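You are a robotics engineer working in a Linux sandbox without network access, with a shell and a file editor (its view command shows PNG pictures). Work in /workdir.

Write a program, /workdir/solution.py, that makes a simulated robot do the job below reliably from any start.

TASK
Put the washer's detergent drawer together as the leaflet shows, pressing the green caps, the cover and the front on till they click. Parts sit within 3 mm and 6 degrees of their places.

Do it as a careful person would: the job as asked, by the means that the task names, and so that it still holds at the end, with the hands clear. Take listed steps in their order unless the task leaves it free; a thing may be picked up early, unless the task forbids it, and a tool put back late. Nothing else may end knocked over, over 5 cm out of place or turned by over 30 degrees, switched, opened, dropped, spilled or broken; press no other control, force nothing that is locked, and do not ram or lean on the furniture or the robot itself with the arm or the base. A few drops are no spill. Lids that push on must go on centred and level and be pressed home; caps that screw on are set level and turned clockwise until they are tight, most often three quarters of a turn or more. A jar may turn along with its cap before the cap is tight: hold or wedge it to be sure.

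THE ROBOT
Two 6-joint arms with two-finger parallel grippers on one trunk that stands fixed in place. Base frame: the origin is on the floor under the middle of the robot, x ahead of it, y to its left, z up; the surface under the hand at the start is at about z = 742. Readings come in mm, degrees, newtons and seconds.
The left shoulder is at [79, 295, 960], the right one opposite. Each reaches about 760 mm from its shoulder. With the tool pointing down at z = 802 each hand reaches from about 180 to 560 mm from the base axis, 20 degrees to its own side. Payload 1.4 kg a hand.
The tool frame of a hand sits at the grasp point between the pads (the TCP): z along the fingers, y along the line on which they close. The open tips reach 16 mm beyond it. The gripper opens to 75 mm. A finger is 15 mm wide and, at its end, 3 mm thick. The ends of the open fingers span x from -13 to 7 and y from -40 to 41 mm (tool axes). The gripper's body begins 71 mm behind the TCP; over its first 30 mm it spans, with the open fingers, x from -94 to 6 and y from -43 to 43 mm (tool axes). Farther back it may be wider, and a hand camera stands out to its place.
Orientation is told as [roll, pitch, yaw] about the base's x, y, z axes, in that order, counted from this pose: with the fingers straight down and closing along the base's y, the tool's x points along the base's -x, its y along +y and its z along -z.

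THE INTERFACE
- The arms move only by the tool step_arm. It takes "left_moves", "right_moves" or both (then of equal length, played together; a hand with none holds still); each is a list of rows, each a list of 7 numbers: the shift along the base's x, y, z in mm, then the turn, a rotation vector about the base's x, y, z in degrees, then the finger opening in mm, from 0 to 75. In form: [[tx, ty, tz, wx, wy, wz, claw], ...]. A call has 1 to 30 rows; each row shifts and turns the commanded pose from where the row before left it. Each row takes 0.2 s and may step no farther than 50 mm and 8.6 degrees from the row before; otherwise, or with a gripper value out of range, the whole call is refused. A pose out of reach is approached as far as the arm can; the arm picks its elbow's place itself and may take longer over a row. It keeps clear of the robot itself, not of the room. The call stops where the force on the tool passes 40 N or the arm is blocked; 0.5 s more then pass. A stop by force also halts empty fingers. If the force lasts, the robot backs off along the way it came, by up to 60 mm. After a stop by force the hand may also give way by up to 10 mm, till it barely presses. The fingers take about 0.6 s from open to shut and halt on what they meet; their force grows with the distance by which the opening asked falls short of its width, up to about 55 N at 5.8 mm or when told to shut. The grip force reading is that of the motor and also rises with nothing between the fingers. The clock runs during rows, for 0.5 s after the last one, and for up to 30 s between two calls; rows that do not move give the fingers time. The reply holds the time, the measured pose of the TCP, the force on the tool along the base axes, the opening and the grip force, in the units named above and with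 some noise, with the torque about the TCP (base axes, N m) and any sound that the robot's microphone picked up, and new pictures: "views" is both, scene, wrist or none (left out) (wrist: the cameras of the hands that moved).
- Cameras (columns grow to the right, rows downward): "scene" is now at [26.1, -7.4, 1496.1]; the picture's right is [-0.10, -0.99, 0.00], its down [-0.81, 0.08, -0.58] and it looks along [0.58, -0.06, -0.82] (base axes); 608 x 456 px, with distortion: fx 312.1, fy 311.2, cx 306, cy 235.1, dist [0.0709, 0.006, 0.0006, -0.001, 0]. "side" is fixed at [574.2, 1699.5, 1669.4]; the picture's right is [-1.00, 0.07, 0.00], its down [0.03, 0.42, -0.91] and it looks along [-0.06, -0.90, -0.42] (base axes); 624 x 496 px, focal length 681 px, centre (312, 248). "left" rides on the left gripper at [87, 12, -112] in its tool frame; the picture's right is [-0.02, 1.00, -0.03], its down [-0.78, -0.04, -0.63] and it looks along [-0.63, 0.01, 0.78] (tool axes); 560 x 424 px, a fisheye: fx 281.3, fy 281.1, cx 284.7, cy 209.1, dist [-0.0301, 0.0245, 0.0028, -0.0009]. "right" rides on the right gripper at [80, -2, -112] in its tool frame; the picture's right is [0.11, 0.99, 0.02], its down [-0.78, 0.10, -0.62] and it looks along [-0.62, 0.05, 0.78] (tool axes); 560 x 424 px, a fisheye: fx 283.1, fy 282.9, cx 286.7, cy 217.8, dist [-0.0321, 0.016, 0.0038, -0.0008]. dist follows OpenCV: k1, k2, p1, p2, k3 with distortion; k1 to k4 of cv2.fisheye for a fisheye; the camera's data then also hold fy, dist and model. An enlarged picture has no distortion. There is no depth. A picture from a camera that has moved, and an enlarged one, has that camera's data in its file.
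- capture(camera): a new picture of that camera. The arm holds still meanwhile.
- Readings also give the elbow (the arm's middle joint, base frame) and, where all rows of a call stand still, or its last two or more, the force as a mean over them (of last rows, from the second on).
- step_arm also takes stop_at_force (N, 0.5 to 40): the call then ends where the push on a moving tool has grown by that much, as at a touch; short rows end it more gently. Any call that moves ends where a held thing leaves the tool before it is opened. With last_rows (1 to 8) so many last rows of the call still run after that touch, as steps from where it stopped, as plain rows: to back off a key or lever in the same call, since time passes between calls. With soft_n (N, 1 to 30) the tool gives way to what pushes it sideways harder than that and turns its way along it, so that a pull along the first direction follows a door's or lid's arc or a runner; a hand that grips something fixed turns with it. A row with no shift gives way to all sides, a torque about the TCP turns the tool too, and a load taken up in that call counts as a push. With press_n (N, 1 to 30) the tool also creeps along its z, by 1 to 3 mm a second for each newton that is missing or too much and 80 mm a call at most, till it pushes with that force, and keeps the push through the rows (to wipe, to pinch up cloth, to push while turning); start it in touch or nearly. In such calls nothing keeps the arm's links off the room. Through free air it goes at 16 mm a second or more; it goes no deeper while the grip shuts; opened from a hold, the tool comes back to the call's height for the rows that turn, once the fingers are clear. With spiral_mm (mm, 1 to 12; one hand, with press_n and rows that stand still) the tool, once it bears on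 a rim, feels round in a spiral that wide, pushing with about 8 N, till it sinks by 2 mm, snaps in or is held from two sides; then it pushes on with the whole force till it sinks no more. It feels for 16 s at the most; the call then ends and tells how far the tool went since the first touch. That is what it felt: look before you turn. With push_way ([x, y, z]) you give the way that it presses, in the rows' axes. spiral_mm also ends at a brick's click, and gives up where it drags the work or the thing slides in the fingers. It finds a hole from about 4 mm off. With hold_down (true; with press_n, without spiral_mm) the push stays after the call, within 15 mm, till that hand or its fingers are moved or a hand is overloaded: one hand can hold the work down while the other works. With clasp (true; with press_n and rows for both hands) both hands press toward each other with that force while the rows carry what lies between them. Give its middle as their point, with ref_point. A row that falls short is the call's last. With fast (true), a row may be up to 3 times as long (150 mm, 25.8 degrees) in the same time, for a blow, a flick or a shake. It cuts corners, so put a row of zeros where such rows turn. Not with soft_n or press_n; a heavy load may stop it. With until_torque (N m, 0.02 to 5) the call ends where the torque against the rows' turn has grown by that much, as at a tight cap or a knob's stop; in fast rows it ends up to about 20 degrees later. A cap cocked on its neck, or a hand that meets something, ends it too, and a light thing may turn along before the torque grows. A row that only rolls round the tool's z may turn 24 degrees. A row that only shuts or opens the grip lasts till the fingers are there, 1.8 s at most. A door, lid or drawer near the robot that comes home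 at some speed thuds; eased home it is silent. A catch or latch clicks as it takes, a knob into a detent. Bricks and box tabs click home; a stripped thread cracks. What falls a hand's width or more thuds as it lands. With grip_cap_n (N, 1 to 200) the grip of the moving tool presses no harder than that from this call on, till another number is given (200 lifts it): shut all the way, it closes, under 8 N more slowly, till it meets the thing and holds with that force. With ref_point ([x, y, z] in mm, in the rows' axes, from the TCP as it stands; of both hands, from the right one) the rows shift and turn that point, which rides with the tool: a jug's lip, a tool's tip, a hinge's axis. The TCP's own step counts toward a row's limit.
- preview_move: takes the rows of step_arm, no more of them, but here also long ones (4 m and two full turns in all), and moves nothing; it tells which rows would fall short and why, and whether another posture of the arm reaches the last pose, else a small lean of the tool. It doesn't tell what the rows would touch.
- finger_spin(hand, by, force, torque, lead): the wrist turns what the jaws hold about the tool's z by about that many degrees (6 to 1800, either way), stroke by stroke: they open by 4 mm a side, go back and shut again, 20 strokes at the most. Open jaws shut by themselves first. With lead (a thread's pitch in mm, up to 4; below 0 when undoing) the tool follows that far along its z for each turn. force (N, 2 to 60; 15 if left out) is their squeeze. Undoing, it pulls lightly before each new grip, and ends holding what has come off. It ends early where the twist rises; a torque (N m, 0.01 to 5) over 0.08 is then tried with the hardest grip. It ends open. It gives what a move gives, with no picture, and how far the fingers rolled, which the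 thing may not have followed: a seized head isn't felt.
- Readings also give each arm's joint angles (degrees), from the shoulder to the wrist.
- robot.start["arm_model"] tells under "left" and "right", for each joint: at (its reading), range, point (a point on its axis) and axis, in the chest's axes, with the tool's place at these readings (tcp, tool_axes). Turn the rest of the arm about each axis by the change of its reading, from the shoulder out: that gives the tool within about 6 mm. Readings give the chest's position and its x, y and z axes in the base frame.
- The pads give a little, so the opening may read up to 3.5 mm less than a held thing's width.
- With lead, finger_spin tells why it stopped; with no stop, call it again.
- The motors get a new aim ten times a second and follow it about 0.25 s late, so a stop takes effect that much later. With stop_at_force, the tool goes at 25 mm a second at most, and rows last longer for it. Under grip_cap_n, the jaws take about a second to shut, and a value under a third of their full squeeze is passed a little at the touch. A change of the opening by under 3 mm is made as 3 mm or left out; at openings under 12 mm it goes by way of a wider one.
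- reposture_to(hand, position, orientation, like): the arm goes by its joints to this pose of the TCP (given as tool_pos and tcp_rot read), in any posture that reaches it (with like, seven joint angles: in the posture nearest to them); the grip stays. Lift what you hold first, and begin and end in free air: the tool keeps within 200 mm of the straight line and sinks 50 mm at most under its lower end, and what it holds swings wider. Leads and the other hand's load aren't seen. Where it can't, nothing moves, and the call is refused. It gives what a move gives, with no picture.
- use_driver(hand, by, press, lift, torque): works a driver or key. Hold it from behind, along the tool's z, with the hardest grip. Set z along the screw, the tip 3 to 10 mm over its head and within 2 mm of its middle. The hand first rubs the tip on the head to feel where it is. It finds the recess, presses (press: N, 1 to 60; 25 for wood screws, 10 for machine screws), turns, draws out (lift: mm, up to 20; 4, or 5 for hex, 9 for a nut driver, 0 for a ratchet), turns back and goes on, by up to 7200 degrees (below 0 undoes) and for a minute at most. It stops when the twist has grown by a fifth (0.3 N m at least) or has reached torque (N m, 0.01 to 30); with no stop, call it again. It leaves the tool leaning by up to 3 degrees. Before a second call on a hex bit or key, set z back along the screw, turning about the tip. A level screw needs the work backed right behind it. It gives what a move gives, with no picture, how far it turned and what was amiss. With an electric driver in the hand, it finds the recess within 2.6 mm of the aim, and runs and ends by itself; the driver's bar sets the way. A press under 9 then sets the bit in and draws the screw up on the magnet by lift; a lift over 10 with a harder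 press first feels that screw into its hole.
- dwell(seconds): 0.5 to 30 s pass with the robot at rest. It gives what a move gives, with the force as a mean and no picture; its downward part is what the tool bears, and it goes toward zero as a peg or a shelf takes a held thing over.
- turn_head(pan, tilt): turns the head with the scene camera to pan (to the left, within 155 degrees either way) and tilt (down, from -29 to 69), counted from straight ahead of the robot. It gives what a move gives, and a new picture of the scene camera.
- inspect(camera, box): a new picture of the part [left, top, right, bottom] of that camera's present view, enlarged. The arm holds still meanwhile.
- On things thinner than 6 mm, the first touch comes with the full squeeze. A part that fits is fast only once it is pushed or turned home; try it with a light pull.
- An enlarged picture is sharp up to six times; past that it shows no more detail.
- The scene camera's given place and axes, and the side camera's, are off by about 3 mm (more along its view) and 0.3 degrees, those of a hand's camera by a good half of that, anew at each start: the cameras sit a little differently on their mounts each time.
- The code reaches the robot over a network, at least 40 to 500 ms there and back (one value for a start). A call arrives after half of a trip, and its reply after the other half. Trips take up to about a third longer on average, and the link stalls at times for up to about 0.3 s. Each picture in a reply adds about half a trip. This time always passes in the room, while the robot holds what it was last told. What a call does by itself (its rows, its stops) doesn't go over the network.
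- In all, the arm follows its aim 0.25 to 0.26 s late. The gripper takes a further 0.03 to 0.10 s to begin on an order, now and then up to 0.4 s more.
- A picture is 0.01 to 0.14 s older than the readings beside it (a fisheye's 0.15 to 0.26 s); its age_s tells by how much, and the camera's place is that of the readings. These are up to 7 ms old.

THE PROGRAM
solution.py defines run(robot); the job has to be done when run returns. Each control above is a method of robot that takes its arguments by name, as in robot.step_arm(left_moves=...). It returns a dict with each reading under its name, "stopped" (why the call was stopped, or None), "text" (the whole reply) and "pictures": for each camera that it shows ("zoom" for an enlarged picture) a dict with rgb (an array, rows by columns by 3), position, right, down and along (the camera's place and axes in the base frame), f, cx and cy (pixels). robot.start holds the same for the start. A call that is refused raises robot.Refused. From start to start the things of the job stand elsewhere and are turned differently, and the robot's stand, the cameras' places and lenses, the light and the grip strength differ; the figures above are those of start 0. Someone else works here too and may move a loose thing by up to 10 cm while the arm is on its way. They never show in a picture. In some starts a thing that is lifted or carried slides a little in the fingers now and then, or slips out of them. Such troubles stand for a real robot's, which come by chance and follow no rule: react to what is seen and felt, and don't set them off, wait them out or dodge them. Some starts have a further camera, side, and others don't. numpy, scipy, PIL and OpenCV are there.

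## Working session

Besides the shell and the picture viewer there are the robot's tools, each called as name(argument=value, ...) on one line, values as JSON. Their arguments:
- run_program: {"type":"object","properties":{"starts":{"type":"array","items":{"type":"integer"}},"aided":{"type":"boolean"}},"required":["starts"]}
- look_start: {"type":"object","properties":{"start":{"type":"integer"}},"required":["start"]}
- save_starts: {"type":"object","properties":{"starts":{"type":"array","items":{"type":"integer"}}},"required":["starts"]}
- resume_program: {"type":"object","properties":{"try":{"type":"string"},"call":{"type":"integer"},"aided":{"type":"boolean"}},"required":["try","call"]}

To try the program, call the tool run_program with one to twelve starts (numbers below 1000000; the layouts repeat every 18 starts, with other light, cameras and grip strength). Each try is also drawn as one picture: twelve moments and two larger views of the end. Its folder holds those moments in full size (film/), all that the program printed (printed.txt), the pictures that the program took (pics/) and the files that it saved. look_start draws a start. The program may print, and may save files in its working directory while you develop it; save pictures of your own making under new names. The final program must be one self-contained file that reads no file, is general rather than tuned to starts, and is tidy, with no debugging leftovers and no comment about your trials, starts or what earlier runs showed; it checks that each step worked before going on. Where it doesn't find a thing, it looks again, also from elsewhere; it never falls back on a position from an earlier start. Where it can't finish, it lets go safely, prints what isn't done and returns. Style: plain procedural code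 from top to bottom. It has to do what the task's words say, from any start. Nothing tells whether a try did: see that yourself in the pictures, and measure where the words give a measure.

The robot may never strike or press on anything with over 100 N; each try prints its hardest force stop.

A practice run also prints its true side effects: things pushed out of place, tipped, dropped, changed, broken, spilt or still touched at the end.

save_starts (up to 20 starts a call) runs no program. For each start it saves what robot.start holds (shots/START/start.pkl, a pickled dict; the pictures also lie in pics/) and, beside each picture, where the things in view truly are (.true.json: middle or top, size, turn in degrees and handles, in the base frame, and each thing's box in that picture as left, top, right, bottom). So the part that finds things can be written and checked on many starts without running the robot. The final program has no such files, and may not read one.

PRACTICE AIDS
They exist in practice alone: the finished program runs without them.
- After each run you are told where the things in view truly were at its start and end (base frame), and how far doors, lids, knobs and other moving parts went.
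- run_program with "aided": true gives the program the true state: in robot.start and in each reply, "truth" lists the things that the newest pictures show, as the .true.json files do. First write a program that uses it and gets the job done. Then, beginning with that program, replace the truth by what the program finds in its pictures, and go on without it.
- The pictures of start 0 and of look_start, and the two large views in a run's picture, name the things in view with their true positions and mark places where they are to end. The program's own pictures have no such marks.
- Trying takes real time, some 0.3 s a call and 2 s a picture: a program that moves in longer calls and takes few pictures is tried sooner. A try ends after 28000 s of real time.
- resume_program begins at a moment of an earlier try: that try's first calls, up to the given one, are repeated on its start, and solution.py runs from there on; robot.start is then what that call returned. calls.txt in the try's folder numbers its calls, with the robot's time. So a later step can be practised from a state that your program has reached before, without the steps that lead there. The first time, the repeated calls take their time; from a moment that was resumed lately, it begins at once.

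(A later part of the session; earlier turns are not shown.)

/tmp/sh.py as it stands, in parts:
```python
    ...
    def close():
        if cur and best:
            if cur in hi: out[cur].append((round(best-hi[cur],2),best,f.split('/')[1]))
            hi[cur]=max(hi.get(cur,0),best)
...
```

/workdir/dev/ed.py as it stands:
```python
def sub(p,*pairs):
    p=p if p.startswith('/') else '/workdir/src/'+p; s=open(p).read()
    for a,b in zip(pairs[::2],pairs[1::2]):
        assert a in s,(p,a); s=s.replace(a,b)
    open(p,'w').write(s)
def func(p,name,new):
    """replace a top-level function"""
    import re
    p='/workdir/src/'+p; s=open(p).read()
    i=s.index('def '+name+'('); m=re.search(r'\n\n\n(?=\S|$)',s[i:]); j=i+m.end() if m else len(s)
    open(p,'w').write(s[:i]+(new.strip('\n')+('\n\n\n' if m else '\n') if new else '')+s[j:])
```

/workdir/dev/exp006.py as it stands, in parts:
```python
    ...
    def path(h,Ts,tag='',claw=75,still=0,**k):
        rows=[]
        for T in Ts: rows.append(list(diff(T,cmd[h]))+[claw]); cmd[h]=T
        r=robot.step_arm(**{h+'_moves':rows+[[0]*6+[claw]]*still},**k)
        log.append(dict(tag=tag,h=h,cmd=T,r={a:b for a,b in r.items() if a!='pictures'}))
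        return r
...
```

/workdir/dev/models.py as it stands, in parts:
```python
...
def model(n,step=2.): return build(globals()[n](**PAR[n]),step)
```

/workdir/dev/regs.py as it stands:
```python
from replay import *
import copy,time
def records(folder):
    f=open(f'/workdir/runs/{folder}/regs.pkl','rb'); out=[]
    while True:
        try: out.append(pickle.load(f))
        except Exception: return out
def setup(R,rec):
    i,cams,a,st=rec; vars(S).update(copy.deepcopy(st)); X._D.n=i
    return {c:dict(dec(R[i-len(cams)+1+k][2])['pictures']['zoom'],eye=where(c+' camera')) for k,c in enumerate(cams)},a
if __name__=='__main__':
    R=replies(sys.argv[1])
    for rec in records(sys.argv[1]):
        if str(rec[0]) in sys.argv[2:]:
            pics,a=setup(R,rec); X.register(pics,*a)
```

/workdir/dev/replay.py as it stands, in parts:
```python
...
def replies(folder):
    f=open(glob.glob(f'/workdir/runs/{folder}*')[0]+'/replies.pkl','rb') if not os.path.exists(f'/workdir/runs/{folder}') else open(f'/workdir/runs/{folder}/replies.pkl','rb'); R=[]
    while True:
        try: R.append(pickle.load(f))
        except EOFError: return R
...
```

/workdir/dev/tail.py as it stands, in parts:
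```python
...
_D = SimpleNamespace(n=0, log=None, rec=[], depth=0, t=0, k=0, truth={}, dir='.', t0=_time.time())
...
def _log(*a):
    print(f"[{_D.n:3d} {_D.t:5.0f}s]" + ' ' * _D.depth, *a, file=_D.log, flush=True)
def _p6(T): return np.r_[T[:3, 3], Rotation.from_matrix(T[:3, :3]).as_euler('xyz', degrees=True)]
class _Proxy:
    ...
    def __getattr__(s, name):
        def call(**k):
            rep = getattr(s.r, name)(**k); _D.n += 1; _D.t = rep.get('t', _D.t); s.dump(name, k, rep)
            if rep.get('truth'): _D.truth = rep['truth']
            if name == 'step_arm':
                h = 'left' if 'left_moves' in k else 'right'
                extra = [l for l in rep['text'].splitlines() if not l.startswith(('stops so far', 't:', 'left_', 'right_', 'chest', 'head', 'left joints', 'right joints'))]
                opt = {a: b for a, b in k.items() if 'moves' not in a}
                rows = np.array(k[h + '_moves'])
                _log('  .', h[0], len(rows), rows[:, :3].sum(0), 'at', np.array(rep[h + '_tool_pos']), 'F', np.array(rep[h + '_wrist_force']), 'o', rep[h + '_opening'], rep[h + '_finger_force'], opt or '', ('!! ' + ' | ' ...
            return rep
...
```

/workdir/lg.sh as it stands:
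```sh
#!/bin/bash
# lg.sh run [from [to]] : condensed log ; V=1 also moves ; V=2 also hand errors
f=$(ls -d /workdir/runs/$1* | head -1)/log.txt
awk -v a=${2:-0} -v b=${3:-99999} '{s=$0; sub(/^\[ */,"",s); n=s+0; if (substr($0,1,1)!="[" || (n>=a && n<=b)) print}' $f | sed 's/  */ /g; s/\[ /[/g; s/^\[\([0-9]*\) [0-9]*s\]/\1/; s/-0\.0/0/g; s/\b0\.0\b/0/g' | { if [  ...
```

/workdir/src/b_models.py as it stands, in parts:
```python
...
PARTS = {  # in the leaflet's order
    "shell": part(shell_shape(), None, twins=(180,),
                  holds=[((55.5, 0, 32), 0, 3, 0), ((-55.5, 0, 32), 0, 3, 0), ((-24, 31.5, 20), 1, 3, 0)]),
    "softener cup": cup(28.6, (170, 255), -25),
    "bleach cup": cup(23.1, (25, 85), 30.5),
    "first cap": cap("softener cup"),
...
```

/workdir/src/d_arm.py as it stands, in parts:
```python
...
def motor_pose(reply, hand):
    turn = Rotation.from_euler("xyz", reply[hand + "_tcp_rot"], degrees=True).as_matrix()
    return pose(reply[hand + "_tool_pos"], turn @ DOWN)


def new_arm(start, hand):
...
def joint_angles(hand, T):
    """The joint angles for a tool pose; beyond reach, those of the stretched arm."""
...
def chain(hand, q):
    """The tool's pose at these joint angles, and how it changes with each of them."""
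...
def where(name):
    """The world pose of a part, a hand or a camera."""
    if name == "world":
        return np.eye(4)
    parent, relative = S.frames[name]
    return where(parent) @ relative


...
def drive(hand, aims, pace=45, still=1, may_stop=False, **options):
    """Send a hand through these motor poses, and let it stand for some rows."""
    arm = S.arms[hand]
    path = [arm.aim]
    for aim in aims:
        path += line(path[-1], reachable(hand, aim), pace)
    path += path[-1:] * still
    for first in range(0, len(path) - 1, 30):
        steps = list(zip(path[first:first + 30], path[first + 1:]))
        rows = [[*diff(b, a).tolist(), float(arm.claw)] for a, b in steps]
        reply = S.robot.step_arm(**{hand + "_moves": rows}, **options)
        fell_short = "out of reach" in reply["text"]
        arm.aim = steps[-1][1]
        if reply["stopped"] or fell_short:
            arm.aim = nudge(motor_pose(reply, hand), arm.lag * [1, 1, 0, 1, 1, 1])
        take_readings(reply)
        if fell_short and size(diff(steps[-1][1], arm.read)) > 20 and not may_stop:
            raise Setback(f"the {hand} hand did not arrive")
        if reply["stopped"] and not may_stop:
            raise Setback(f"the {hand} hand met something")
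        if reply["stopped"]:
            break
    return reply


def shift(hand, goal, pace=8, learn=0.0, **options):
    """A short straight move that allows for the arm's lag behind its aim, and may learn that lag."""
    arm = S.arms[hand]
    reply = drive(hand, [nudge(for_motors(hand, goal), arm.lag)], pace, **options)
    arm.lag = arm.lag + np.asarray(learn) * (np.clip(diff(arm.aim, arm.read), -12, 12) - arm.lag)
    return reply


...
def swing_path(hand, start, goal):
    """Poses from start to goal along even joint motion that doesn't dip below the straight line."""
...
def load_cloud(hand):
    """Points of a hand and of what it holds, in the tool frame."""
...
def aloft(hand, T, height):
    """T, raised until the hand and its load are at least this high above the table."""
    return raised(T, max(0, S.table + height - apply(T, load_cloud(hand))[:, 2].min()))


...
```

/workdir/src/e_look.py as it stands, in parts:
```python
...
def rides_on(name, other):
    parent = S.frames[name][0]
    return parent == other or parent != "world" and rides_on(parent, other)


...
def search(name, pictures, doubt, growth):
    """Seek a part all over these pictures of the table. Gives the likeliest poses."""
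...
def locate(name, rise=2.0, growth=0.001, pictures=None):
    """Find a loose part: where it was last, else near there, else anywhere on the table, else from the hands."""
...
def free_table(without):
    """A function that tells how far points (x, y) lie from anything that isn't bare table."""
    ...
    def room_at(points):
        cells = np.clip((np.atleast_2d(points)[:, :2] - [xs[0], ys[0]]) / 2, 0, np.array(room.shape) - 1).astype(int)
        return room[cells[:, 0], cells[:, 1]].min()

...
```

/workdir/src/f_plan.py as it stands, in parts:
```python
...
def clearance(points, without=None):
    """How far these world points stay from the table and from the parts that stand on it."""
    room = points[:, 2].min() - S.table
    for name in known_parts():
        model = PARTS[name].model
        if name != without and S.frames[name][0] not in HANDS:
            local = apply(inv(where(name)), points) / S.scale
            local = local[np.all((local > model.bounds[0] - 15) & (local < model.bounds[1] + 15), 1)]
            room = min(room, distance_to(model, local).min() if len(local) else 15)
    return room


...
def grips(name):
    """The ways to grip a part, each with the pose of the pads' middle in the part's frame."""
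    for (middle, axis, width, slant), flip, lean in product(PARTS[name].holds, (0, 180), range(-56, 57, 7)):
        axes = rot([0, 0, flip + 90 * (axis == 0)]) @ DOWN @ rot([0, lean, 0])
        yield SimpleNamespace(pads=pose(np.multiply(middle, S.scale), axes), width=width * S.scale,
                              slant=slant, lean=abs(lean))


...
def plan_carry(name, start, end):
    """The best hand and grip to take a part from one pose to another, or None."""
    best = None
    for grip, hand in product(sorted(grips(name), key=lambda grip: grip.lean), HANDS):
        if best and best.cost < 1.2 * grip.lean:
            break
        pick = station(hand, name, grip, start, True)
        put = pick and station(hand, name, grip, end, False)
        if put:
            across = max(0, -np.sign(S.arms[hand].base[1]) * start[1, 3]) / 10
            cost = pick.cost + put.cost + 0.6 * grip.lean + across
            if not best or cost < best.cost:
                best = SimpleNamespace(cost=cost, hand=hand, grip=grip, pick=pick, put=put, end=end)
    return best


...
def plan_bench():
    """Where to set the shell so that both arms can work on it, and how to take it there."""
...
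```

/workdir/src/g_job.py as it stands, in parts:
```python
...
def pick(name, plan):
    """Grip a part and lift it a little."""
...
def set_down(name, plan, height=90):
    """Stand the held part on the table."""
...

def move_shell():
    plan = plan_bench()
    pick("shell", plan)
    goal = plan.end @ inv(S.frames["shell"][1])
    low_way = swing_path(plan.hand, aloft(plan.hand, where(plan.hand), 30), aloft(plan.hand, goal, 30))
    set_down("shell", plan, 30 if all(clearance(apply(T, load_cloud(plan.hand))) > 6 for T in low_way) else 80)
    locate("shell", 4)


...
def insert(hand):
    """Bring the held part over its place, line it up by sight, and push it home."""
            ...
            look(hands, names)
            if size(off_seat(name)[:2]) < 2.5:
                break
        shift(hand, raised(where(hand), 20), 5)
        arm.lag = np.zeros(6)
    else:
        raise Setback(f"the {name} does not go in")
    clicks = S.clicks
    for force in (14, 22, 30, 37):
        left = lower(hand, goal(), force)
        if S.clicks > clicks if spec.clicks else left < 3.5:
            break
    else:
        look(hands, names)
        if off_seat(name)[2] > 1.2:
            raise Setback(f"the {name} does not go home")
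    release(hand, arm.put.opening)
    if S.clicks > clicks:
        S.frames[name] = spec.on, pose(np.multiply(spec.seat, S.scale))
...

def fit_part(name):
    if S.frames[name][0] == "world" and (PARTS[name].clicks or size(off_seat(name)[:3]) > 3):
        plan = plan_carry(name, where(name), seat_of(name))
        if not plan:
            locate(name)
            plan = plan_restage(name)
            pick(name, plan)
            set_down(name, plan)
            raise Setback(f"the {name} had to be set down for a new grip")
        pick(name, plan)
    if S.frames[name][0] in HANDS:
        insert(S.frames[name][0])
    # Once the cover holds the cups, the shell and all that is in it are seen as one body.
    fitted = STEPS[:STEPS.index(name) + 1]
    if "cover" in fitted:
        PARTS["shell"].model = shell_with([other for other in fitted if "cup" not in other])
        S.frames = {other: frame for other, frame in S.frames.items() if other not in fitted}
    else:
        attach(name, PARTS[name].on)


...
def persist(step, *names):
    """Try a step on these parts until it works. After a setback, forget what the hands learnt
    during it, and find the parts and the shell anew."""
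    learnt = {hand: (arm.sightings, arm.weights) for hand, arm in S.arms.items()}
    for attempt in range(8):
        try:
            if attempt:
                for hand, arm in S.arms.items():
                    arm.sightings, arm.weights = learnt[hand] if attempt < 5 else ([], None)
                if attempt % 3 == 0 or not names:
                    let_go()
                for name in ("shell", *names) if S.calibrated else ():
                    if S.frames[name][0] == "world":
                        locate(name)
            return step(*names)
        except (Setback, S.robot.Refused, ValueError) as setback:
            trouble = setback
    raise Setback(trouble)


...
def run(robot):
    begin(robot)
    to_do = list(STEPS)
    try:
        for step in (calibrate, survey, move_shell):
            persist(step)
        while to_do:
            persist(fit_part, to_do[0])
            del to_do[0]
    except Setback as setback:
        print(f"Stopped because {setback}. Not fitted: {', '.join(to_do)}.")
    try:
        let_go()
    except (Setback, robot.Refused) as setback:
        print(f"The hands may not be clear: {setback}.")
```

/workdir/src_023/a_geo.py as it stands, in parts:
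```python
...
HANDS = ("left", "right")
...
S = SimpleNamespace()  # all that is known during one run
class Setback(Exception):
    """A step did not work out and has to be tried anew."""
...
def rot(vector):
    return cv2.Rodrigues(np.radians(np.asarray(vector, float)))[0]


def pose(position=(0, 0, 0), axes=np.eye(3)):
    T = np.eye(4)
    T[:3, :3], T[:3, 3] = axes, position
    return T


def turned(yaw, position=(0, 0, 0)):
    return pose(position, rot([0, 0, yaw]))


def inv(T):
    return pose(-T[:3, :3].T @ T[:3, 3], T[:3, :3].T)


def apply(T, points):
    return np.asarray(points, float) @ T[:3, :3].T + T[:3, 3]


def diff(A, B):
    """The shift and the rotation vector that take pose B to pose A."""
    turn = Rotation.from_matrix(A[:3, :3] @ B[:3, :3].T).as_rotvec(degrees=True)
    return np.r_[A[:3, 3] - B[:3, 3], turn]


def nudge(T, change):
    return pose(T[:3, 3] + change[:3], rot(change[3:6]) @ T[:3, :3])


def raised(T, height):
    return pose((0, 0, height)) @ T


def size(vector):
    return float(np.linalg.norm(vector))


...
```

```bash
cd /workdir && V=1 ./lg.sh 024_start74 254 330 | grep -v "^[0-9]* shell" | cut -c1-200 | sed -n '1,3p;28,90p'
```

```text
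254 REG ['right', 'left'] {'shell': 0.78, 'bleach cup': 0.87, 'second cap': 0.86} (1.7s)
254 bleach cup [350.7 185.1 755.9 -1.1 1.0 27.2] moved [0.3 0 0 0 0.4 -0.1] VS SEAT [-1.0 -1.1 0.3 -0.7 1.2 -0.2]
254 second cap [346.9 194.2 762.8 -0.8 0.1 27.3] moved [0.6 0 0.2 0.2 -0.9 0] VS SEAT [0.6 0 0.2 0.2 -0.9 0]
272 . r 29 [-61.4 369.0 58.4] at [331.7 158.6 865.6] F [-2.9 -3.7 -0.5] o 4.0 60.2 
272 plan_watch (array([411.9, 319.8, 915.0]), array([20.3, 21.3, 87.3, 78.1, 51.7, 98.5])) (0.4s)
273 . l 30 [261.9 -200.4 -38.4] at [417.6 315.2 906.6] F [-1.5 -1.1 -0.6] o 75.0 0 
274 . l 1 [0 0 0] at [417.7 314.8 906.6] F [-1.1 -0.5 -0.3] o 75.0 0 
276 REG ['left', 'right'] {'shell': 0.88, 'cover': 0.88} (2.8s)
276 cover [325.1 161.3 828.8 -1.1 1.9 26.8] moved [-0.1 0 0 -0.2 -0.2 -0.1] VS SEAT [-5.5 -11.8 35.4 -0.6 2.0 -0.4]
277 . r 3 [-0.6 9.9 -6.3] at [330.9 169.2 861.4] F [-1.3 -0.8 1.0] o 4.0 60.4 
279 REG ['left', 'right'] {'shell': 0.86, 'cover': 0.88} (1.6s)
279 cover [324.6 172.5 824.4 -0.4 0.6 26.9] moved [0 0 0 0.1 0 0.1] VS SEAT [-0.9 -1.5 31.1 0.1 0.7 -0.4]
280 . r 2 [0.1 0.9 -7.1] at [332.0 170.7 855.8] F [0.2 -0.4 0.4] o 4.0 60.1 
281 . r 2 [-0.7 0 -4.8] at [330.1 170.5 846.1] F [-1.9 -0.5 -0.7] o 4.0 59.9 
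282 . r 2 [0.4 0.1 -0.3] at [330.1 170.5 846.3] F [-0.1 -0.1 -0.5] o 4.0 60.6 
283 . r 13 [0.5 0.1 -8.5] at [331.0 171.9 843.1] F [0.1 -0.9 0] o 4.0 60.3 
284 . r 9 [0 0 0] at [331.0 171.9 843.1] F [-1.2 -0.5 1.6] o 4.0 59.7 
285 . r 17 [0.4 -2.4 0] at [330.4 169.5 835.7] F [2.2 1.3 -0.6] o 4.0 60.5 
285 THREAD True 6 [-0.7 -0.2 1.5 -0.2] [0.2 1.3 -1.6 0.1] [0.2 1.3 -1.6 0.1] [-0.4 -1.2 -9.0 0.1]
286 . r 2 [-0.5 1.4 -1.5] at [330.0 170.0 835.7] F [-1.2 -1.8 -1.4] o 4.0 60.0 
288 REG ['left', 'right'] {'shell': 0.87, 'cover': 0.89} (1.3s)
288 cover [324.3 172.8 798.9 -0.8 0 27.4] moved [-0.1 0 0.1 0 -0.1 0] VS SEAT [-1.0 -0.9 5.5 -0.3 0 0.1]
289 . r 11 [-0.2 0.4 -39.7] at [331.0 173.7 833.4] F [2.0 2.0 1.6] o 4.0 59.8 {'stop_at_force': 14} !! stopped in row 11 (right hand)
289 lower -> 3.235039134931071
290 . r 15 [-0.3 -2.6 -55.5] at [333.0 179.6 828.3] F [-2.1 -4.9 13.3] o 4.0 59.7 {'stop_at_force': 22} 
291 . r 5 [-0.1 0 45.4] at [332.5 177.3 831.4] F [-5.8 -8.3 0.1] o 4.0 60.2 
291 lower -> 1.3658561745902489
292 . r 17 [0.1 0 -61.5] at [335.4 187.8 827.7] F [-1.6 -3.5 17.3] o 4.2 60.2 {'stop_at_force': 30} 
293 . r 6 [-0.1 0 61.0] at [333.7 181.2 831.5] F [-0.7 -1.6 2.0] o 4.0 59.9 
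293 lower -> 1.449323577081259
294 . r 20 [0.1 0 -75.0] at [337.5 194.6 827.1] F [-2.5 -4.2 19.1] o 4.4 60.1 {'stop_at_force': 37} 
295 . r 6 [-0.1 0 74.5] at [332.1 182.3 830.2] F [-0.5 -1.3 2.5] o 4.0 59.9 
295 lower -> 0.12091702926602466
297 REG ['left', 'right'] {'shell': 0.66, 'cover': 0.82} (1.7s)
297 cover [325.2 181.7 796.2 -0.7 -0.4 26.7] moved [-1.2 -0.4 -0.4 1.0 -2.7 0.2] VS SEAT [1.7 2.5 3.7 -0.1 -0.2 -1.4]
297 SETBACK insert the cover does not go home
297 > locate shell
298 . l 30 [-264.8 201.3 39.4] at [153.6 516.9 945.3] F [-0.9 0.7 -0.4] o 75.0 0 
299 . l 1 [0 0 0] at [153.6 516.8 945.3] F [0.8 0.7 0.3] o 75.0 0.2 
300 . r 27 [-9.7 -472.9 62.4] at [321.8 -299.0 880.5] F [2.6 1.1 -0.1] o 4.0 59.4 
301 CONFIRM shell scene [] [0.82, 0.47, 0.82, 0.47] [349.9 130.6 752.4 -0.2 -0.2 28.7] 0.966 o301_shell.jpg (0.6s)
301 > fit_part cover
301 > insert cover
302 . r 23 [7.7 475.8 -22.0] at [331.6 173.6 862.7] F [-0.6 0.5 0.4] o 4.0 60.1 
302 plan_watch (array([365.2, 402.6, 934.9]), array([37.2, 14.8, 91.3, 83.0, 51.4, 101.7])) (0.3s)
303 . l 30 [215.4 -114.5 -18.8] at [366.8 403.1 927.6] F [-0.7 -0.1 0.1] o 75.0 0.1 
305 REG ['left', 'right'] {'shell': 0.86, 'cover': 0.87} (3.0s)
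305 cover [324.3 178.5 826.4 -1.1 -0.4 27.8] moved [-0.1 0.4 -0.1 -1.1 -0.6 -0.3] VS SEAT [0.5 -4.9 32.9 -0.8 -0.3 -0.9]
306 . r 2 [-0.2 2.5 -5.3] at [329.9 175.7 853.3] F [-2.5 -3.6 0.3] o 4.0 59.9 
308 REG ['left', 'right'] {'shell': 0.85, 'cover': 0.85} (1.5s)
308 cover [321.0 180.2 816.9 -0.8 0.9 28.3] moved [0 0 -0.1 0.1 -0.4 0] VS SEAT [-1.9 -1.4 23.2 -0.6 1.0 -0.4]
309 . r 2 [1.0 0.9 -2.4] at [330.7 177.3 850.4] F [1.4 1.0 0.6] o 4.0 60.2 
310 . r 2 [0 0 -1.7] at [330.6 177.4 849.4] F [0.8 0.7 0.8] o 4.0 60.0 
311 . r 2 [0.1 -0.1 -2.4] at [330.2 176.8 843.6] F [3.5 4.7 0] o 4.0 59.7 
312 . r 12 [0.3 0.3 -7.0] at [330.9 178.3 842.4] F [-2.7 -1.8 -0.7] o 4.0 60.3 
313 . r 9 [0 0 0] at [330.9 178.3 842.4] F [-2.1 -2.8 0.2] o 4.0 59.8 
314 . r 17 [0.4 -2.3 0] at [330.4 176.1 839.6] F [-9.1 -8.4 0.3] o 4.0 60.2 
314 THREAD True 6 [-0.5 -0.5 -0.9 -0.1] [0.2 1.1 -2.1 0.3] [0.2 1.1 -2.1 0.3] [-0.3 -1.2 -4.9 -0.2]
315 . r 2 [-0.5 1.4 -1.5] at [330.4 177.1 840.7] F [-1.8 -1.7 -0.5] o 4.0 60.4 
317 REG ['left', 'right'] {'shell': 0.82, 'cover': 0.83} (1.7s)
317 cover [321.4 183.0 804.9 0.2 -0.3 28.6] moved [0 0 0 0 0.1 0] VS SEAT [-0.3 0.9 11.2 0.4 -0.3 -0.1]
318 . r 12 [0.4 -0.6 -40.0] at [330.3 179.7 829.2] F [4.0 1.1 8.4] o 4.0 60.2 {'stop_at_force': 14} 
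319 . r 4 [0 0 30.7] at [330.7 178.0 832.3] F [-2.0 -1.3 0.1] o 4.0 60.5 
319 lower -> 2.7321408077950764
320 . r 13 [0 0.1 -46.7] at [332.2 183.0 829.0] F [0.1 -4.1 11.2] o 4.0 59.8 {'stop_at_force': 22} 
321 . r 5 [0 -0.1 46.6] at [331.0 178.0 832.4] F [-5.4 -5.3 -0.4] o 4.0 59.7 
```

```bash
cd /workdir && cat > dev/snaps.py <<'E'
import glob,re,sys,numpy as np
for pat in sys.argv[1:]:
  for f in sorted(glob.glob(f'/workdir/runs/{pat}*/log.txt')):
    cur=None; out={}
    for l in open(f):
        m=re.search(r'> fit_part (.*)',l)
        if m: cur=m.group(1).strip()
        m=re.search(r"\. ([lr]) \d+ \[(.*?)\] at \[(.*?)\] F \[(.*?)\].*stop_at_force': (\d+)",l)
        if m and cur in('first cap','second cap','cover','front'):
            at=np.array(m.group(3).split(),float); F=np.array(m.group(4).split(),float); d=np.hypot(at[0]-79,at[1]-(295 if m.group(1)=='l' else -295))
            out.setdefault(cur,[f'{cur[:3]} r{d:.0f}']).append(f"{F[2]:.0f}{'S' if 'snap' in l else ''}{'!' if 'stopped' in l else ''}")
    print(f.split('/')[3],' | '.join(' '.join(v[:7]) for v in out.values()))
E
python3 dev/snaps.py 019 020 022 024
```

```text
019_start37 fir r318 0! 1S! | sec r311 1S! | cov r417 1! 2S! | fro r409 -1S!
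019_start40 fir r311 1! 0S! | sec r304 1S! | cov r406 1S! | fro r391 0S!
019_start41 fir r464 10 16 19S | sec r469 1! 17S | cov r396 0! 1S! | fro r411 -1S!
019_start42 fir r449 1! 14S | sec r448 2! 17S
019_start43 
019_start44 fir r478 1S! | sec r477 0! 14S | cov r411 0S! | fro r430 -2S!
019_start45 fir r323 -1S! | sec r320 1! 2S! | cov r419 2! -0S! | fro r412 1S!
019_start46 fir r415 0! 19S | sec r422 -0S! | cov r459 1S! | fro r457 10S
019_start47 fir r468 1! 16S | sec r471 1! 14 18S | cov r393 2! 3S! | fro r418 -0S!
019_start48 fir r321 2! 2S! | sec r311 1S! | cov r405 0S! | fro r390 -0S!
019_start52 fir r330 0! 1S! | sec r321 1! 1S! | cov r413 3! 1S! | fro r405 -0S!
019_start53 fir r322 2! 1S! | sec r323 0! 2S!
020_start49 fir r445 0! 15S | sec r445 -1! 18S | cov r404 1S! | fro r436 0S!
020_start50 fir r289 0S! | sec r290 2! 1S! | cov r434 2S! | fro r414 0S!
020_start51 fir r319 2! 2S! | sec r308 1S! | cov r409 0S! | fro r393 0S!
020_start54 fir r336 0S! | sec r330 2S! | cov r411 1S! | fro r406 1S!
020_start55 fir r323 1! 0S! | sec r317 1! 2S! | cov r411 2S! | fro r400 11S
020_start56 fir r306 1! 2S! | sec r302 1S! | cov r446 1S! | fro r433 -1S!
020_start58 fir r450 0S! | sec r449 -1! 16S | cov r394 2S! | fro r410 3S!
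020_start60 fir r438 0! 14 20S | sec r442 12 15S | cov r424 1S! | fro r455 0S!
020_start61 fir r443 0! 0S! | sec r441 2! 18S | cov r397 -0S! | fro r421 1S!
020_start62 fir r331 0S! | sec r326 3S! | cov r429 -1S! | fro r413 2S!
020_start64 fir r271 1S! | sec r270 1! 1S! | cov r448 -0S! | fro r419 -1S!
020_start71 fir r497 10 14 17S | sec r497 1! 15S | cov r414 -0S! | fro r416 -1S!
022_start1001 fir r464 11 16S | sec r468 11 14S | cov r391 -0! -0S! | fro r420 2S!
022_start66 fir r316 1! 0S! | sec r310 1S! | cov r411 0S! | fro r399 -1S!
022_start67 fir r447 0S! | sec r447 0! 16S | cov r401 -1S! | fro r429 -0S!
022_start68 fir r280 1! 2S! | sec r279 0S! | cov r433 1S! | fro r406 1S!
022_start69 fir r323 2! 2S! | sec r315 1S! | cov r413 2! 2S! | fro r400 3S!
022_start70 fir r467 1! 16S | sec r471 12 15S | cov r399 2! 1S! | fro r417 11S
022_start72 fir r336 1! 2S! | sec r329 1! 1S! | cov r410 -1S! | fro r405 0S!
022_start75 fir r474 0S! | sec r476 1! 13S | cov r408 0S! | fro r415 -0S!
022_start77 fir r320 0S! | sec r314 0S! | cov r425 1! 1S! | fro r411 2S!
022_start81 fir r322 1S! | sec r319 2! 1S! | cov r413 0S! | fro r398 -0S!
022_start83 fir r471 11 14S | sec r474 0! 15 19S | cov r395 1! 1S! | fro r414 0S!
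022_start88 fir r469 1! 15S | sec r472 0S! | cov r402 0S! | fro r425 1S!
024_start58 fir r343 1! 1S! | sec r338 1! 1S! | cov r410 -3S! | fro r407 -0S!
024_start59 fir r459 -0! 17S | sec r465 0S! | cov r385 2! -2S! | fro r407 -0S!
024_start73 fir r365 -0S! | sec r355 2S! | cov r455 -0S!
024_start74 fir r266 2! -0S! | sec r296 1! 1S! | cov r532 2! 13 17 19 8 11
024_start76 fir r514 9 12 15 16S | sec r544 1! 10 12 14 | cov r371 -0S! | fro r298 2S!
024_start78 fir r459 1S! | sec r454 11 15S | cov r497 1S! | fro r292 -0S!
024_start79 fir r417 -0! 17S | sec r395 1! 18S | cov r478 -1! 17S | fro r250 -1! -1S!
024_start80 fir r346 2S! | sec r345 0S! | cov r488 -1S!
```

```bash
cd /workdir && cat > dev/stiff.py <<'E'
from regs import *
import glob
rows=[]
for d in sorted(glob.glob('/workdir/runs/02[024]_*')):
    R=replies(d.split('/')[-1]); st=R[0][2]
    S.arms={h:new_arm(st,h) for h in HANDS}
    last={h:R[0][2] for h in HANDS}
    for i,(n,k,r) in enumerate(R):
        if n!='step_arm': continue
        h='left' if 'left_moves' in k else 'right'
        if 'stop_at_force' in k and not r['stopped'] and r[h+'_wrist_force'][2]>7:
            a=motor_pose(last[h],h); b=motor_pose(r,h); aim=a
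            for row in k[h+'_moves']: aim=nudge(aim,np.array(row[:6]))
            q=joint_angles(h,b); J=chain(h,q)[1]
            F=np.array(r[h+'_wrist_force']); M=np.array(r[h+'_moment'])
            tau=np.degrees(J[:3].T@F)/1000+J[3:].T@M
            dq=joint_angles(h,aim)-q
            Rz=rot([0,0,-q[0]]); dd=diff(b,a)
            rows.append((tau,dq))
            print(d.split('/')[-1],i,h[0],f'r{size(b[:2,3]-S.arms[h].base[:2]):.0f} lean {q[1:4].sum()-180:.0f}','dz',round(diff(aim,b)[2]),'drift',Rz@dd[:3],Rz@dd[3:],'F',Rz@F,'M',(Rz@M*10),'dq',dq,'tau',tau,'S' if 'snap' in r['text'] else '')
        last[h]=r
T=np.array([x[0] for x in rows]); Q=np.array([x[1] for x in rows])
for j in range(6): print(j, 'deg/Nm', (T[:,j]@Q[:,j])/(T[:,j]@T[:,j]), np.corrcoef(T[:,j],Q[:,j])[0,1])
E
cd dev && python3 stiff.py > /tmp/stiff.txt; wc -l /tmp/stiff.txt; tail -6 /tmp/stiff.txt; awk 'NR%2==0' /tmp/stiff.txt | sed 's/  */ /g; s/\[ /[/g' | grep -v "dz -[23][0-9]" | head -40
```

```text
90 /tmp/stiff.txt
0 deg/Nm -0.28415867865217476 -0.7114604948836509
1 deg/Nm -0.640463258551248 -0.6834411449893153
2 deg/Nm -0.7319524098312457 -0.43545836925113035
3 deg/Nm -3.942774395825969 -0.38274882019493334
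4 deg/Nm -3.3122007511725 -0.9539875763058758
5 deg/Nm -0.6267685391428786 -0.20456545659013825
020_start49 197 l r463 lean -0 dz -46 drift [1.9 -0.7 -4.5] [0.4 -0.4 0.5] F [-0.0 -1.2 18.1] M [-1.9 2.0 0.0] dq [0.3 4.1 3.0 -7.1 1.1 0.6] tau [-0.6 -7.8 -4.0 0.4 -0.4 -0.0] S
020_start58 201 l r466 lean 3 dz -47 drift [0.5 -0.6 -4.1] [0.3 -0.2 0.2] F [-4.0 -0.5 15.9] M [-4.9 1.7 0.0] dq [0.2 4.8 1.6 -5.9 0.7 0.7] tau [-0.0 -6.2 -2.1 1.5 -0.3 -0.2] S
020_start60 188 l r457 lean 0 dz -53 drift [0.7 -0.6 -7.8] [0.1 -0.1 -0.1] F [1.1 0.3 20.2] M [0.0 1.8 -0.1] dq [0.1 4.3 3.9 -8.1 0.1 0.0] tau [0.1 -8.8 -4.3 0.8 -0.0 0.0] S
020_start60 227 l r458 lean -0 dz -43 drift [0.1 -0.5 -4.7] [-0.3 -0.1 -0.1] F [0.8 -0.2 14.8] M [1.7 2.4 0.5] dq [-0.1 3.6 3.0 -6.6 -0.3 -0.1] tau [-0.0 -6.4 -3.1 0.6 0.2 -0.1] S
020_start62 330 l r471 lean -2 dz -49 drift [0.4 0.7 -7.5] [0.2 -0.4 0.1] F [1.9 -0.7 18.6] M [-3.9 4.9 0.3] dq [0.1 4.7 2.5 -6.5 0.5 0.1] tau [-0.4 -8.2 -4.3 0.4 -0.2 0.0] 
020_start71 198 l r514 lean -2 dz -50 drift [0.1 0.0 -11.3] [0.9 -0.5 0.1] F [-2.6 -0.9 16.7] M [-1.5 3.5 0.0] dq [0.3 4.3 3.1 -6.9 0.9 0.4] tau [-0.3 -7.5 -3.4 0.7 -0.5 -0.1] S
022_start1001 167 l r481 lean -2 dz -41 drift [0.2 -1.0 -4.3] [-0.7 -0.1 -0.1] F [-2.8 0.8 16.2] M [1.3 2.9 0.5] dq [-0.1 3.8 2.3 -6.1 -0.7 -0.2] tau [0.3 -6.7 -2.8 0.9 0.6 0.0] S
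022_start1001 207 l r484 lean -1 dz -41 drift [-0.1 0.3 -4.1] [0.6 -0.1 -0.0] F [-3.1 -3.0 14.3] M [-2.6 2.6 0.3] dq [0.2 3.9 2.2 -5.9 0.6 0.2] tau [-1.3 -5.8 -2.2 1.0 -0.0 -0.2] S
022_start67 193 l r464 lean -1 dz -45 drift [1.0 0.4 -4.4] [1.0 -0.7 0.2] F [0.1 -1.1 15.9] M [-1.8 3.1 -0.2] dq [0.4 4.4 2.2 -6.1 1.4 0.5] tau [-0.5 -6.7 -3.4 0.4 -0.4 0.0] S
022_start70 164 l r485 lean -3 dz -45 drift [0.9 -1.0 -6.2] [-1.5 -0.8 -0.2] F [-0.5 1.7 16.1] M [2.9 3.7 -0.2] dq [-0.3 4.5 1.7 -5.9 -1.5 -0.7] tau [0.8 -7.0 -3.4 0.4 0.4 -0.0] S
022_start70 203 l r486 lean -3 dz -40 drift [0.1 -0.6 -4.6] [0.4 -0.1 0.1] F [-0.6 -1.3 15.0] M [-1.9 3.8 -0.2] dq [0.2 3.9 2.1 -5.9 0.4 0.3] tau [-0.6 -6.5 -3.1 0.4 -0.2 0.0] S
022_start75 229 l r493 lean -1 dz -43 drift [0.7 0.3 -26.2] [4.4 -0.0 0.3] F [-0.6 -2.3 12.7] M [-1.2 2.7 -0.5] dq [0.4 4.6 0.8 -4.4 1.6 0.2] tau [-1.1 -5.6 -2.6 0.5 -0.2 0.0] S
022_start83 217 l r491 lean -2 dz -44 drift [1.4 0.3 -4.0] [0.2 -0.1 0.6] F [-5.8 -2.1 14.8] M [-2.5 3.1 0.1] dq [0.2 4.3 1.9 -5.8 0.7 0.5] tau [-0.7 -5.7 -1.5 1.7 -0.2 -0.2] 
022_start88 160 l r487 lean -3 dz -44 drift [0.2 -1.0 -5.5] [-1.0 -0.0 -0.3] F [-3.2 0.5 14.8] M [3.2 3.9 -0.1] dq [-0.3 4.1 2.3 -6.2 -1.3 -0.5] tau [0.0 -6.0 -2.3 1.1 0.5 0.1] S
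024_start74 290 r r552 lean -8 dz -50 drift [5.9 2.1 -5.1] [1.3 -1.7 -0.2] F [-5.1 -1.4 13.3] M [-3.0 4.7 -0.2] dq [0.4 4.7 1.0 -2.6 2.7 -0.0] tau [-0.4 -5.8 -2.1 1.0 -0.7 -0.1] 
024_start74 294 r r567 lean -11 dz -71 drift [12.8 5.4 -4.4] [3.3 -3.7 0.0] F [-4.8 -0.7 19.1] M [-4.3 6.4 0.0] dq [0.3 5.8 3.1 -5.1 3.3 -0.2] tau [0.1 -9.0 -4.0 0.5 -1.3 -0.0] 
024_start74 320 r r554 lean -8 dz -43 drift [4.8 2.0 -3.3] [1.6 -1.7 -0.1] F [-3.1 -2.7 11.2] M [-3.0 4.4 -0.2] dq [0.2 3.6 2.1 -4.0 1.7 -0.1] tau [-1.2 -5.0 -2.1 0.6 -0.4 0.0] 
024_start74 324 r r566 lean -11 dz -72 drift [14.5 6.5 -3.9] [4.1 -4.1 0.1] F [-2.8 -2.0 17.6] M [-4.3 5.9 -0.5] dq [0.4 5.8 3.0 -4.7 4.1 -0.2] tau [-0.9 -8.5 -4.0 0.2 -1.1 0.1] 
024_start74 352 r r565 lean -10 dz -58 drift [10.7 5.6 -3.8] [3.5 -2.9 0.1] F [-5.3 -2.7 15.2] M [-4.2 5.7 -0.3] dq [0.3 4.2 3.3 -4.5 3.5 -0.1] tau [-1.0 -6.9 -2.6 0.9 -0.9 0.0] 
024_start74 404 r r569 lean -10 dz -59 drift [6.6 4.1 -3.5] [3.3 -2.1 -0.2] F [-5.8 -2.6 14.8] M [-3.4 6.1 0.5] dq [0.4 5.0 1.8 -4.6 3.2 -0.4] tau [-0.7 -6.6 -2.4 1.1 -1.1 -0.0] 
024_start74 432 r r575 lean -10 dz -60 drift [8.8 5.6 -2.8] [3.7 -2.7 -0.1] F [-0.4 -1.2 13.8] M [-3.2 7.3 0.7] dq [0.3 4.8 2.1 -4.0 3.7 -0.4] tau [-0.6 -6.7 -3.3 0.1 -1.1 0.2] 
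024_start74 458 r r574 lean -8 dz -46 drift [4.5 4.4 -3.8] [2.7 -1.2 0.2] F [-2.1 -1.3 10.4] M [-2.5 5.0 0.2] dq [0.3 2.8 3.3 -4.5 3.2 0.0] tau [-0.5 -4.9 -2.1 0.5 -0.8 0.1] 
024_start74 462 r r583 lean -10 dz -72 drift [9.8 6.7 -4.0] [4.5 -2.9 0.1] F [-4.5 -2.9 15.7] M [-3.8 6.2 0.4] dq [0.4 5.4 3.0 -5.4 4.6 -0.2] tau [-1.1 -7.4 -3.1 0.7 -1.2 0.1] 
024_start74 511 r r580 lean -10 dz -59 drift [7.6 5.1 -3.3] [3.6 -2.3 -0.1] F [-4.6 -2.0 11.1] M [-3.5 4.9 0.2] dq [0.2 5.2 0.9 -3.5 3.6 -0.5] tau [-0.5 -4.9 -1.8 0.8 -0.9 0.0] 
024_start74 539 r r575 lean -10 dz -44 drift [2.1 0.8 -5.1] [1.6 -0.2 -0.3] F [-0.2 -2.9 9.9] M [-2.8 4.8 0.4] dq [0.4 3.5 1.0 -2.3 3.7 -0.1] tau [-1.6 -4.9 -2.4 0.1 -0.6 0.2] 
024_start74 543 r r585 lean -12 dz -72 drift [10.0 6.1 -3.3] [5.7 -2.5 0.2] F [-5.5 -2.1 15.5] M [-3.6 7.2 0.6] dq [0.5 5.2 2.9 -5.3 5.7 -0.4] tau [-0.4 -7.0 -2.7 0.9 -1.6 0.1] 
024_start76 194 l r535 lean -21 dz -42 drift [10.3 -0.4 -4.5] [-0.1 -2.5 -0.0] F [-4.9 -0.9 11.6] M [0.2 0.1 0.0] dq [0.0 3.6 2.6 -3.7 -0.1 0.0] tau [-0.5 -5.2 -1.9 0.7 0.1 -0.0] 
024_start76 198 l r560 lean -26 dz -68 drift [28.2 -0.6 -6.7] [-0.1 -6.9 0.0] F [-6.3 -0.3 15.7] M [0.1 -0.1 0.3] dq [0.1 6.3 2.3 -1.7 0.0 0.1] tau [-0.1 -7.4 -3.0 0.4 0.0 -0.0] S
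024_start76 236 l r583 lean -33 dz -57 drift [25.2 -1.7 -4.9] [-0.0 -6.1 0.1] F [-6.0 -0.2 12.5] M [0.5 0.8 -0.3] dq [0.2 4.9 2.2 -0.9 0.1 0.3] tau [-0.2 -5.9 -2.3 0.3 0.1 0.0] 
024_start78 208 l r472 lean -1 dz -41 drift [0.3 -1.0 -3.7] [-0.4 -0.1 -0.2] F [-3.1 0.5 15.2] M [3.1 4.5 0.0] dq [-0.0 3.9 2.5 -6.2 -0.4 -0.2] tau [0.1 -5.9 -2.2 1.2 0.4 0.1] S
024_start78 322 r r517 lean -14 dz -49 drift [0.8 0.9 -12.0] [-0.0 -0.6 -0.0] F [5.9 1.2 19.8] M [0.5 8.5 -0.1] dq [-0.1 4.0 3.5 -6.8 -0.0 -0.1] tau [0.6 -9.9 -6.1 -0.9 -0.2 0.0] 
024_start79 202 l r414 lean 4 dz -47 drift [0.7 -0.4 -5.5] [0.3 -0.5 -0.4] F [-1.6 -0.0 18.2] M [-0.6 -1.4 0.3] dq [0.0 4.6 2.4 -6.9 -0.2 0.1] tau [0.0 -7.0 -2.9 1.4 0.0 -0.0] S
024_start79 312 r r529 lean -15 dz -45 drift [1.3 2.3 -7.7] [0.0 -0.1 0.3] F [-6.2 1.0 16.0] M [-0.4 4.3 -1.0] dq [-0.1 3.8 3.0 -6.2 0.2 -0.1] tau [0.4 -6.7 -2.2 1.6 -0.2 -0.0] 
024_start80 363 r r511 lean -13 dz -47 drift [0.3 0.1 -12.9] [-0.1 -0.6 -0.0] F [3.5 1.6 17.9] M [-0.3 7.6 0.3] dq [-0.0 4.2 2.7 -6.2 -0.0 -0.0] tau [0.9 -8.5 -4.9 -0.3 -0.2 0.0] 
1 deg/Nm -0.640463258551248 -0.6834411449893153
3 deg/Nm -3.942774395825969 -0.38274882019493334
5 deg/Nm -0.6267685391428786 -0.20456545659013825
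```

```bash
cd /workdir && python3 - <<'E'
import sys; sys.path.insert(0,'dev')
from ed import *
func('g_job.py','lower','''
def lower(hand, goal, force, depth):
    """Aim up to this depth below the goal until the load pushes with this force, then ease off.

    Gives the height still missing."""
    if not shift(hand, raised(goal, -depth), max(4, depth / 20), may_stop=True, stop_at_force=force)["stopped"]:
        shift(hand, raised(goal, where(hand)[2, 3] - goal[2, 3] - 2), 15)
    return where(hand)[2, 3] - goal[2, 3]
''')
sub('g_job.py','''    for force in (14, 22, 30, 37):
        left = lower(hand, goal(), force)
''','''    for force, depth in ((14, 33), (22, 49), (26, 65), (30, 85), (34, 110)):
        left = lower(hand, goal(), force, depth)
''')
func('g_job.py','move_shell','''
def move_shell(plan):
    pick("shell", plan)
    goal = plan.end @ inv(S.frames["shell"][1])
    low_way = swing_path(plan.hand, aloft(plan.hand, where(plan.hand), 30), aloft(plan.hand, goal, 30))
    set_down("shell", plan, 30 if all(clearance(apply(T, load_cloud(plan.hand))) > 6 for T in low_way) else 80)
    locate("shell", 4)


def set_up():
    """Set the shell where both arms can work on it."""
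    plan = plan_bench()
    move_shell(plan)
    S.bench = plan.end


def fetch_shell():
    """If the shell has left its working place, set it back with a free hand."""
    plan = size(diff(where("shell"), S.bench)) > 30 and plan_carry("shell", where("shell"), S.bench)
    if plan:
        move_shell(plan)
''')
sub('g_job.py','''def fit_part(name):
''','''def fit_part(name):
    """Take a part to its place, from the table or from the hand that holds it already."""
    fetch_shell()
''','(calibrate, survey, move_shell)','(calibrate, survey, set_up)',
'if attempt % 3 == 0 or not names:','if attempt % 3 == 0 or any(arm.holds == "shell" for arm in S.arms.values()):')
sub('f_plan.py','if name != without and S.frames[name][0] not in HANDS:','if name != without and not any(rides_on(name, hand) for hand in HANDS):',
'''    """The best hand and grip to take a part from one pose to another, or None."""
    best = None
    for grip, hand in product(sorted(grips(name), key=lambda grip: grip.lean), HANDS):''','''    """The best free hand and grip to take a part from one pose to another, or None."""
    best, free = None, [hand for hand in HANDS if not S.arms[hand].holds]
    for grip, hand in product(sorted(grips(name), key=lambda grip: grip.lean), free):''')
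E
sed -n '/^def fit_part/,/^def begin/p' src/g_job.py
```

```text
def fit_part(name):
    """Take a part to its place, from the table or from the hand that holds it already."""
    fetch_shell()
    if S.frames[name][0] == "world" and (PARTS[name].clicks or size(off_seat(name)[:3]) > 3):
        plan = plan_carry(name, where(name), seat_of(name))
        if not plan:
            locate(name)
            plan = plan_restage(name)
            pick(name, plan)
            set_down(name, plan)
            raise Setback(f"the {name} had to be set down for a new grip")
        pick(name, plan)
    if S.frames[name][0] in HANDS:
        insert(S.frames[name][0])
    # Once the cover holds the cups, the shell and all that is in it are seen as one body.
    fitted = STEPS[:STEPS.index(name) + 1]
    if "cover" in fitted:
        PARTS["shell"].model = shell_with([other for other in fitted if "cup" not in other])
        S.frames = {other: frame for other, frame in S.frames.items() if other not in fitted}
    else:
        attach(name, PARTS[name].on)


def let_go():
    """Set down what the hands hold, on a bare part of the table, and take them out of the way."""
    park_both()
    for hand, arm in S.arms.items():
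        if arm.holds:
            set_down(arm.holds, plan_lay_aside(hand))
            park(hand)


def persist(step, *names):
    """Try a step on these parts until it works. After a setback, forget what the hands learnt
    during it, and find the parts and the shell anew."""
    learnt = {hand: (arm.sightings, arm.weights) for hand, arm in S.arms.items()}
    for attempt in range(8):
        try:
            if attempt:
                for hand, arm in S.arms.items():
                    arm.sightings, arm.weights = learnt[hand] if attempt < 5 else ([], None)
                if attempt % 3 == 0 or any(arm.holds == "shell" for arm in S.arms.values()):
                    let_go()
                for name in ("shell", *names) if S.calibrated else ():
                    if S.frames[name][0] == "world":
                        locate(name)
            return step(*names)
        except (Setback, S.robot.Refused, ValueError) as setback:
            trouble = setback
    raise Setback(trouble)


def begin(robot):
```

```bash
cd /workdir && python3 - <<'E'
import sys; sys.path.insert(0,'dev')
from ed import *
sub('g_job.py','if attempt % 3 == 0 or any(arm.holds == "shell" for arm in S.arms.values()):','if attempt % 3 == 0 or not names or S.frames["shell"][0] in HANDS:')
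import glob,re,numpy as np
for f in sorted(glob.glob('runs/02[02]*/log.txt')):
    end=None; m_=0; go=False
    for l in open(f):
        m=re.search(r'plan_bench .* end \[(.*?)\]',l)
        if m: end=np.array(m.group(1).split(),float)
        if '> fit_part' in l: go=True
        m=re.search(r'\]\s+shell \[(.*?)\]',l)
        if m and go:
            d=np.array(m.group(1).split(),float)-end; d[5]=(d[5]+180)%360-180; m_=max(m_,np.linalg.norm(d))
    print(round(m_),end=' ')
E
cat > dev/inject.py <<'E'
_D.displace = False; _D.deaf = set(); _D.when = None
_p0, _i0, _b0, _pb0, _l0, _f0 = plan_carry, insert, begin, plan_bench, lower, fit_part
def begin(robot):
    import os
    k = 0
    while True:
        try: os.close(os.open(f'/tmp/slot/{k}', os.O_CREAT | os.O_EXCL)); break
        except FileExistsError: k += 1
        except Exception: k = int(robot.start['pictures']['scene']['f'] * 10) % 6; break
    _D.when = [('insert', 'bleach cup'), ('fit', 'cover'), ('insert', 'cover'), ('fit', 'front'), ('insert', 'gate'), ('insert', 'softener cup')][k % 6]
    _D.displace = True; _D.deaf = {'second cap', 'front'}
    _log('INJECT', _D.when)
    _b0(robot)
def plan_bench():
    plan = _pb0(); _D.home = plan.end
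    r = np.random.default_rng(); room_at = free_table('shell'); outline = PARTS["shell"].model.cloud * S.scale
    for k in range(200):
        a = r.uniform(0, 6.283); d = r.uniform(60, 90)
        T = pose((d * np.cos(a), d * np.sin(a), 0)) @ plan.end @ turned(r.uniform(-15, 15))
        if room_at(apply(T, outline)) > 10:
            p = _p0('shell', where('shell'), T)
            if p: _log('DISPLACED', _p6(plan.end), _p6(T)); return p
    return plan
def insert(hand):
    if _D.when == ('insert', S.arms[hand].holds): _D.when = None; S.bench = _D.home; raise Setback('injected')
    return _i0(hand)
def fit_part(name):
    if _D.when == ('fit', name): _D.when = None; S.bench = _D.home; raise Setback('injected')
    return _f0(name)
def lower(hand, *a):
    c = S.clicks; r = _l0(hand, *a)
    if S.arms[hand].holds in _D.deaf: S.clicks = c
    return r
E
mkdir -p /tmp/slot; rm -f /tmp/slot/*; ./mk.sh
```

```text
6 12 13 10 16 10 10 9 13 6 7 15 4 13 6 13 15 6 9 6 8 6 5 8 1680 solution.py
```

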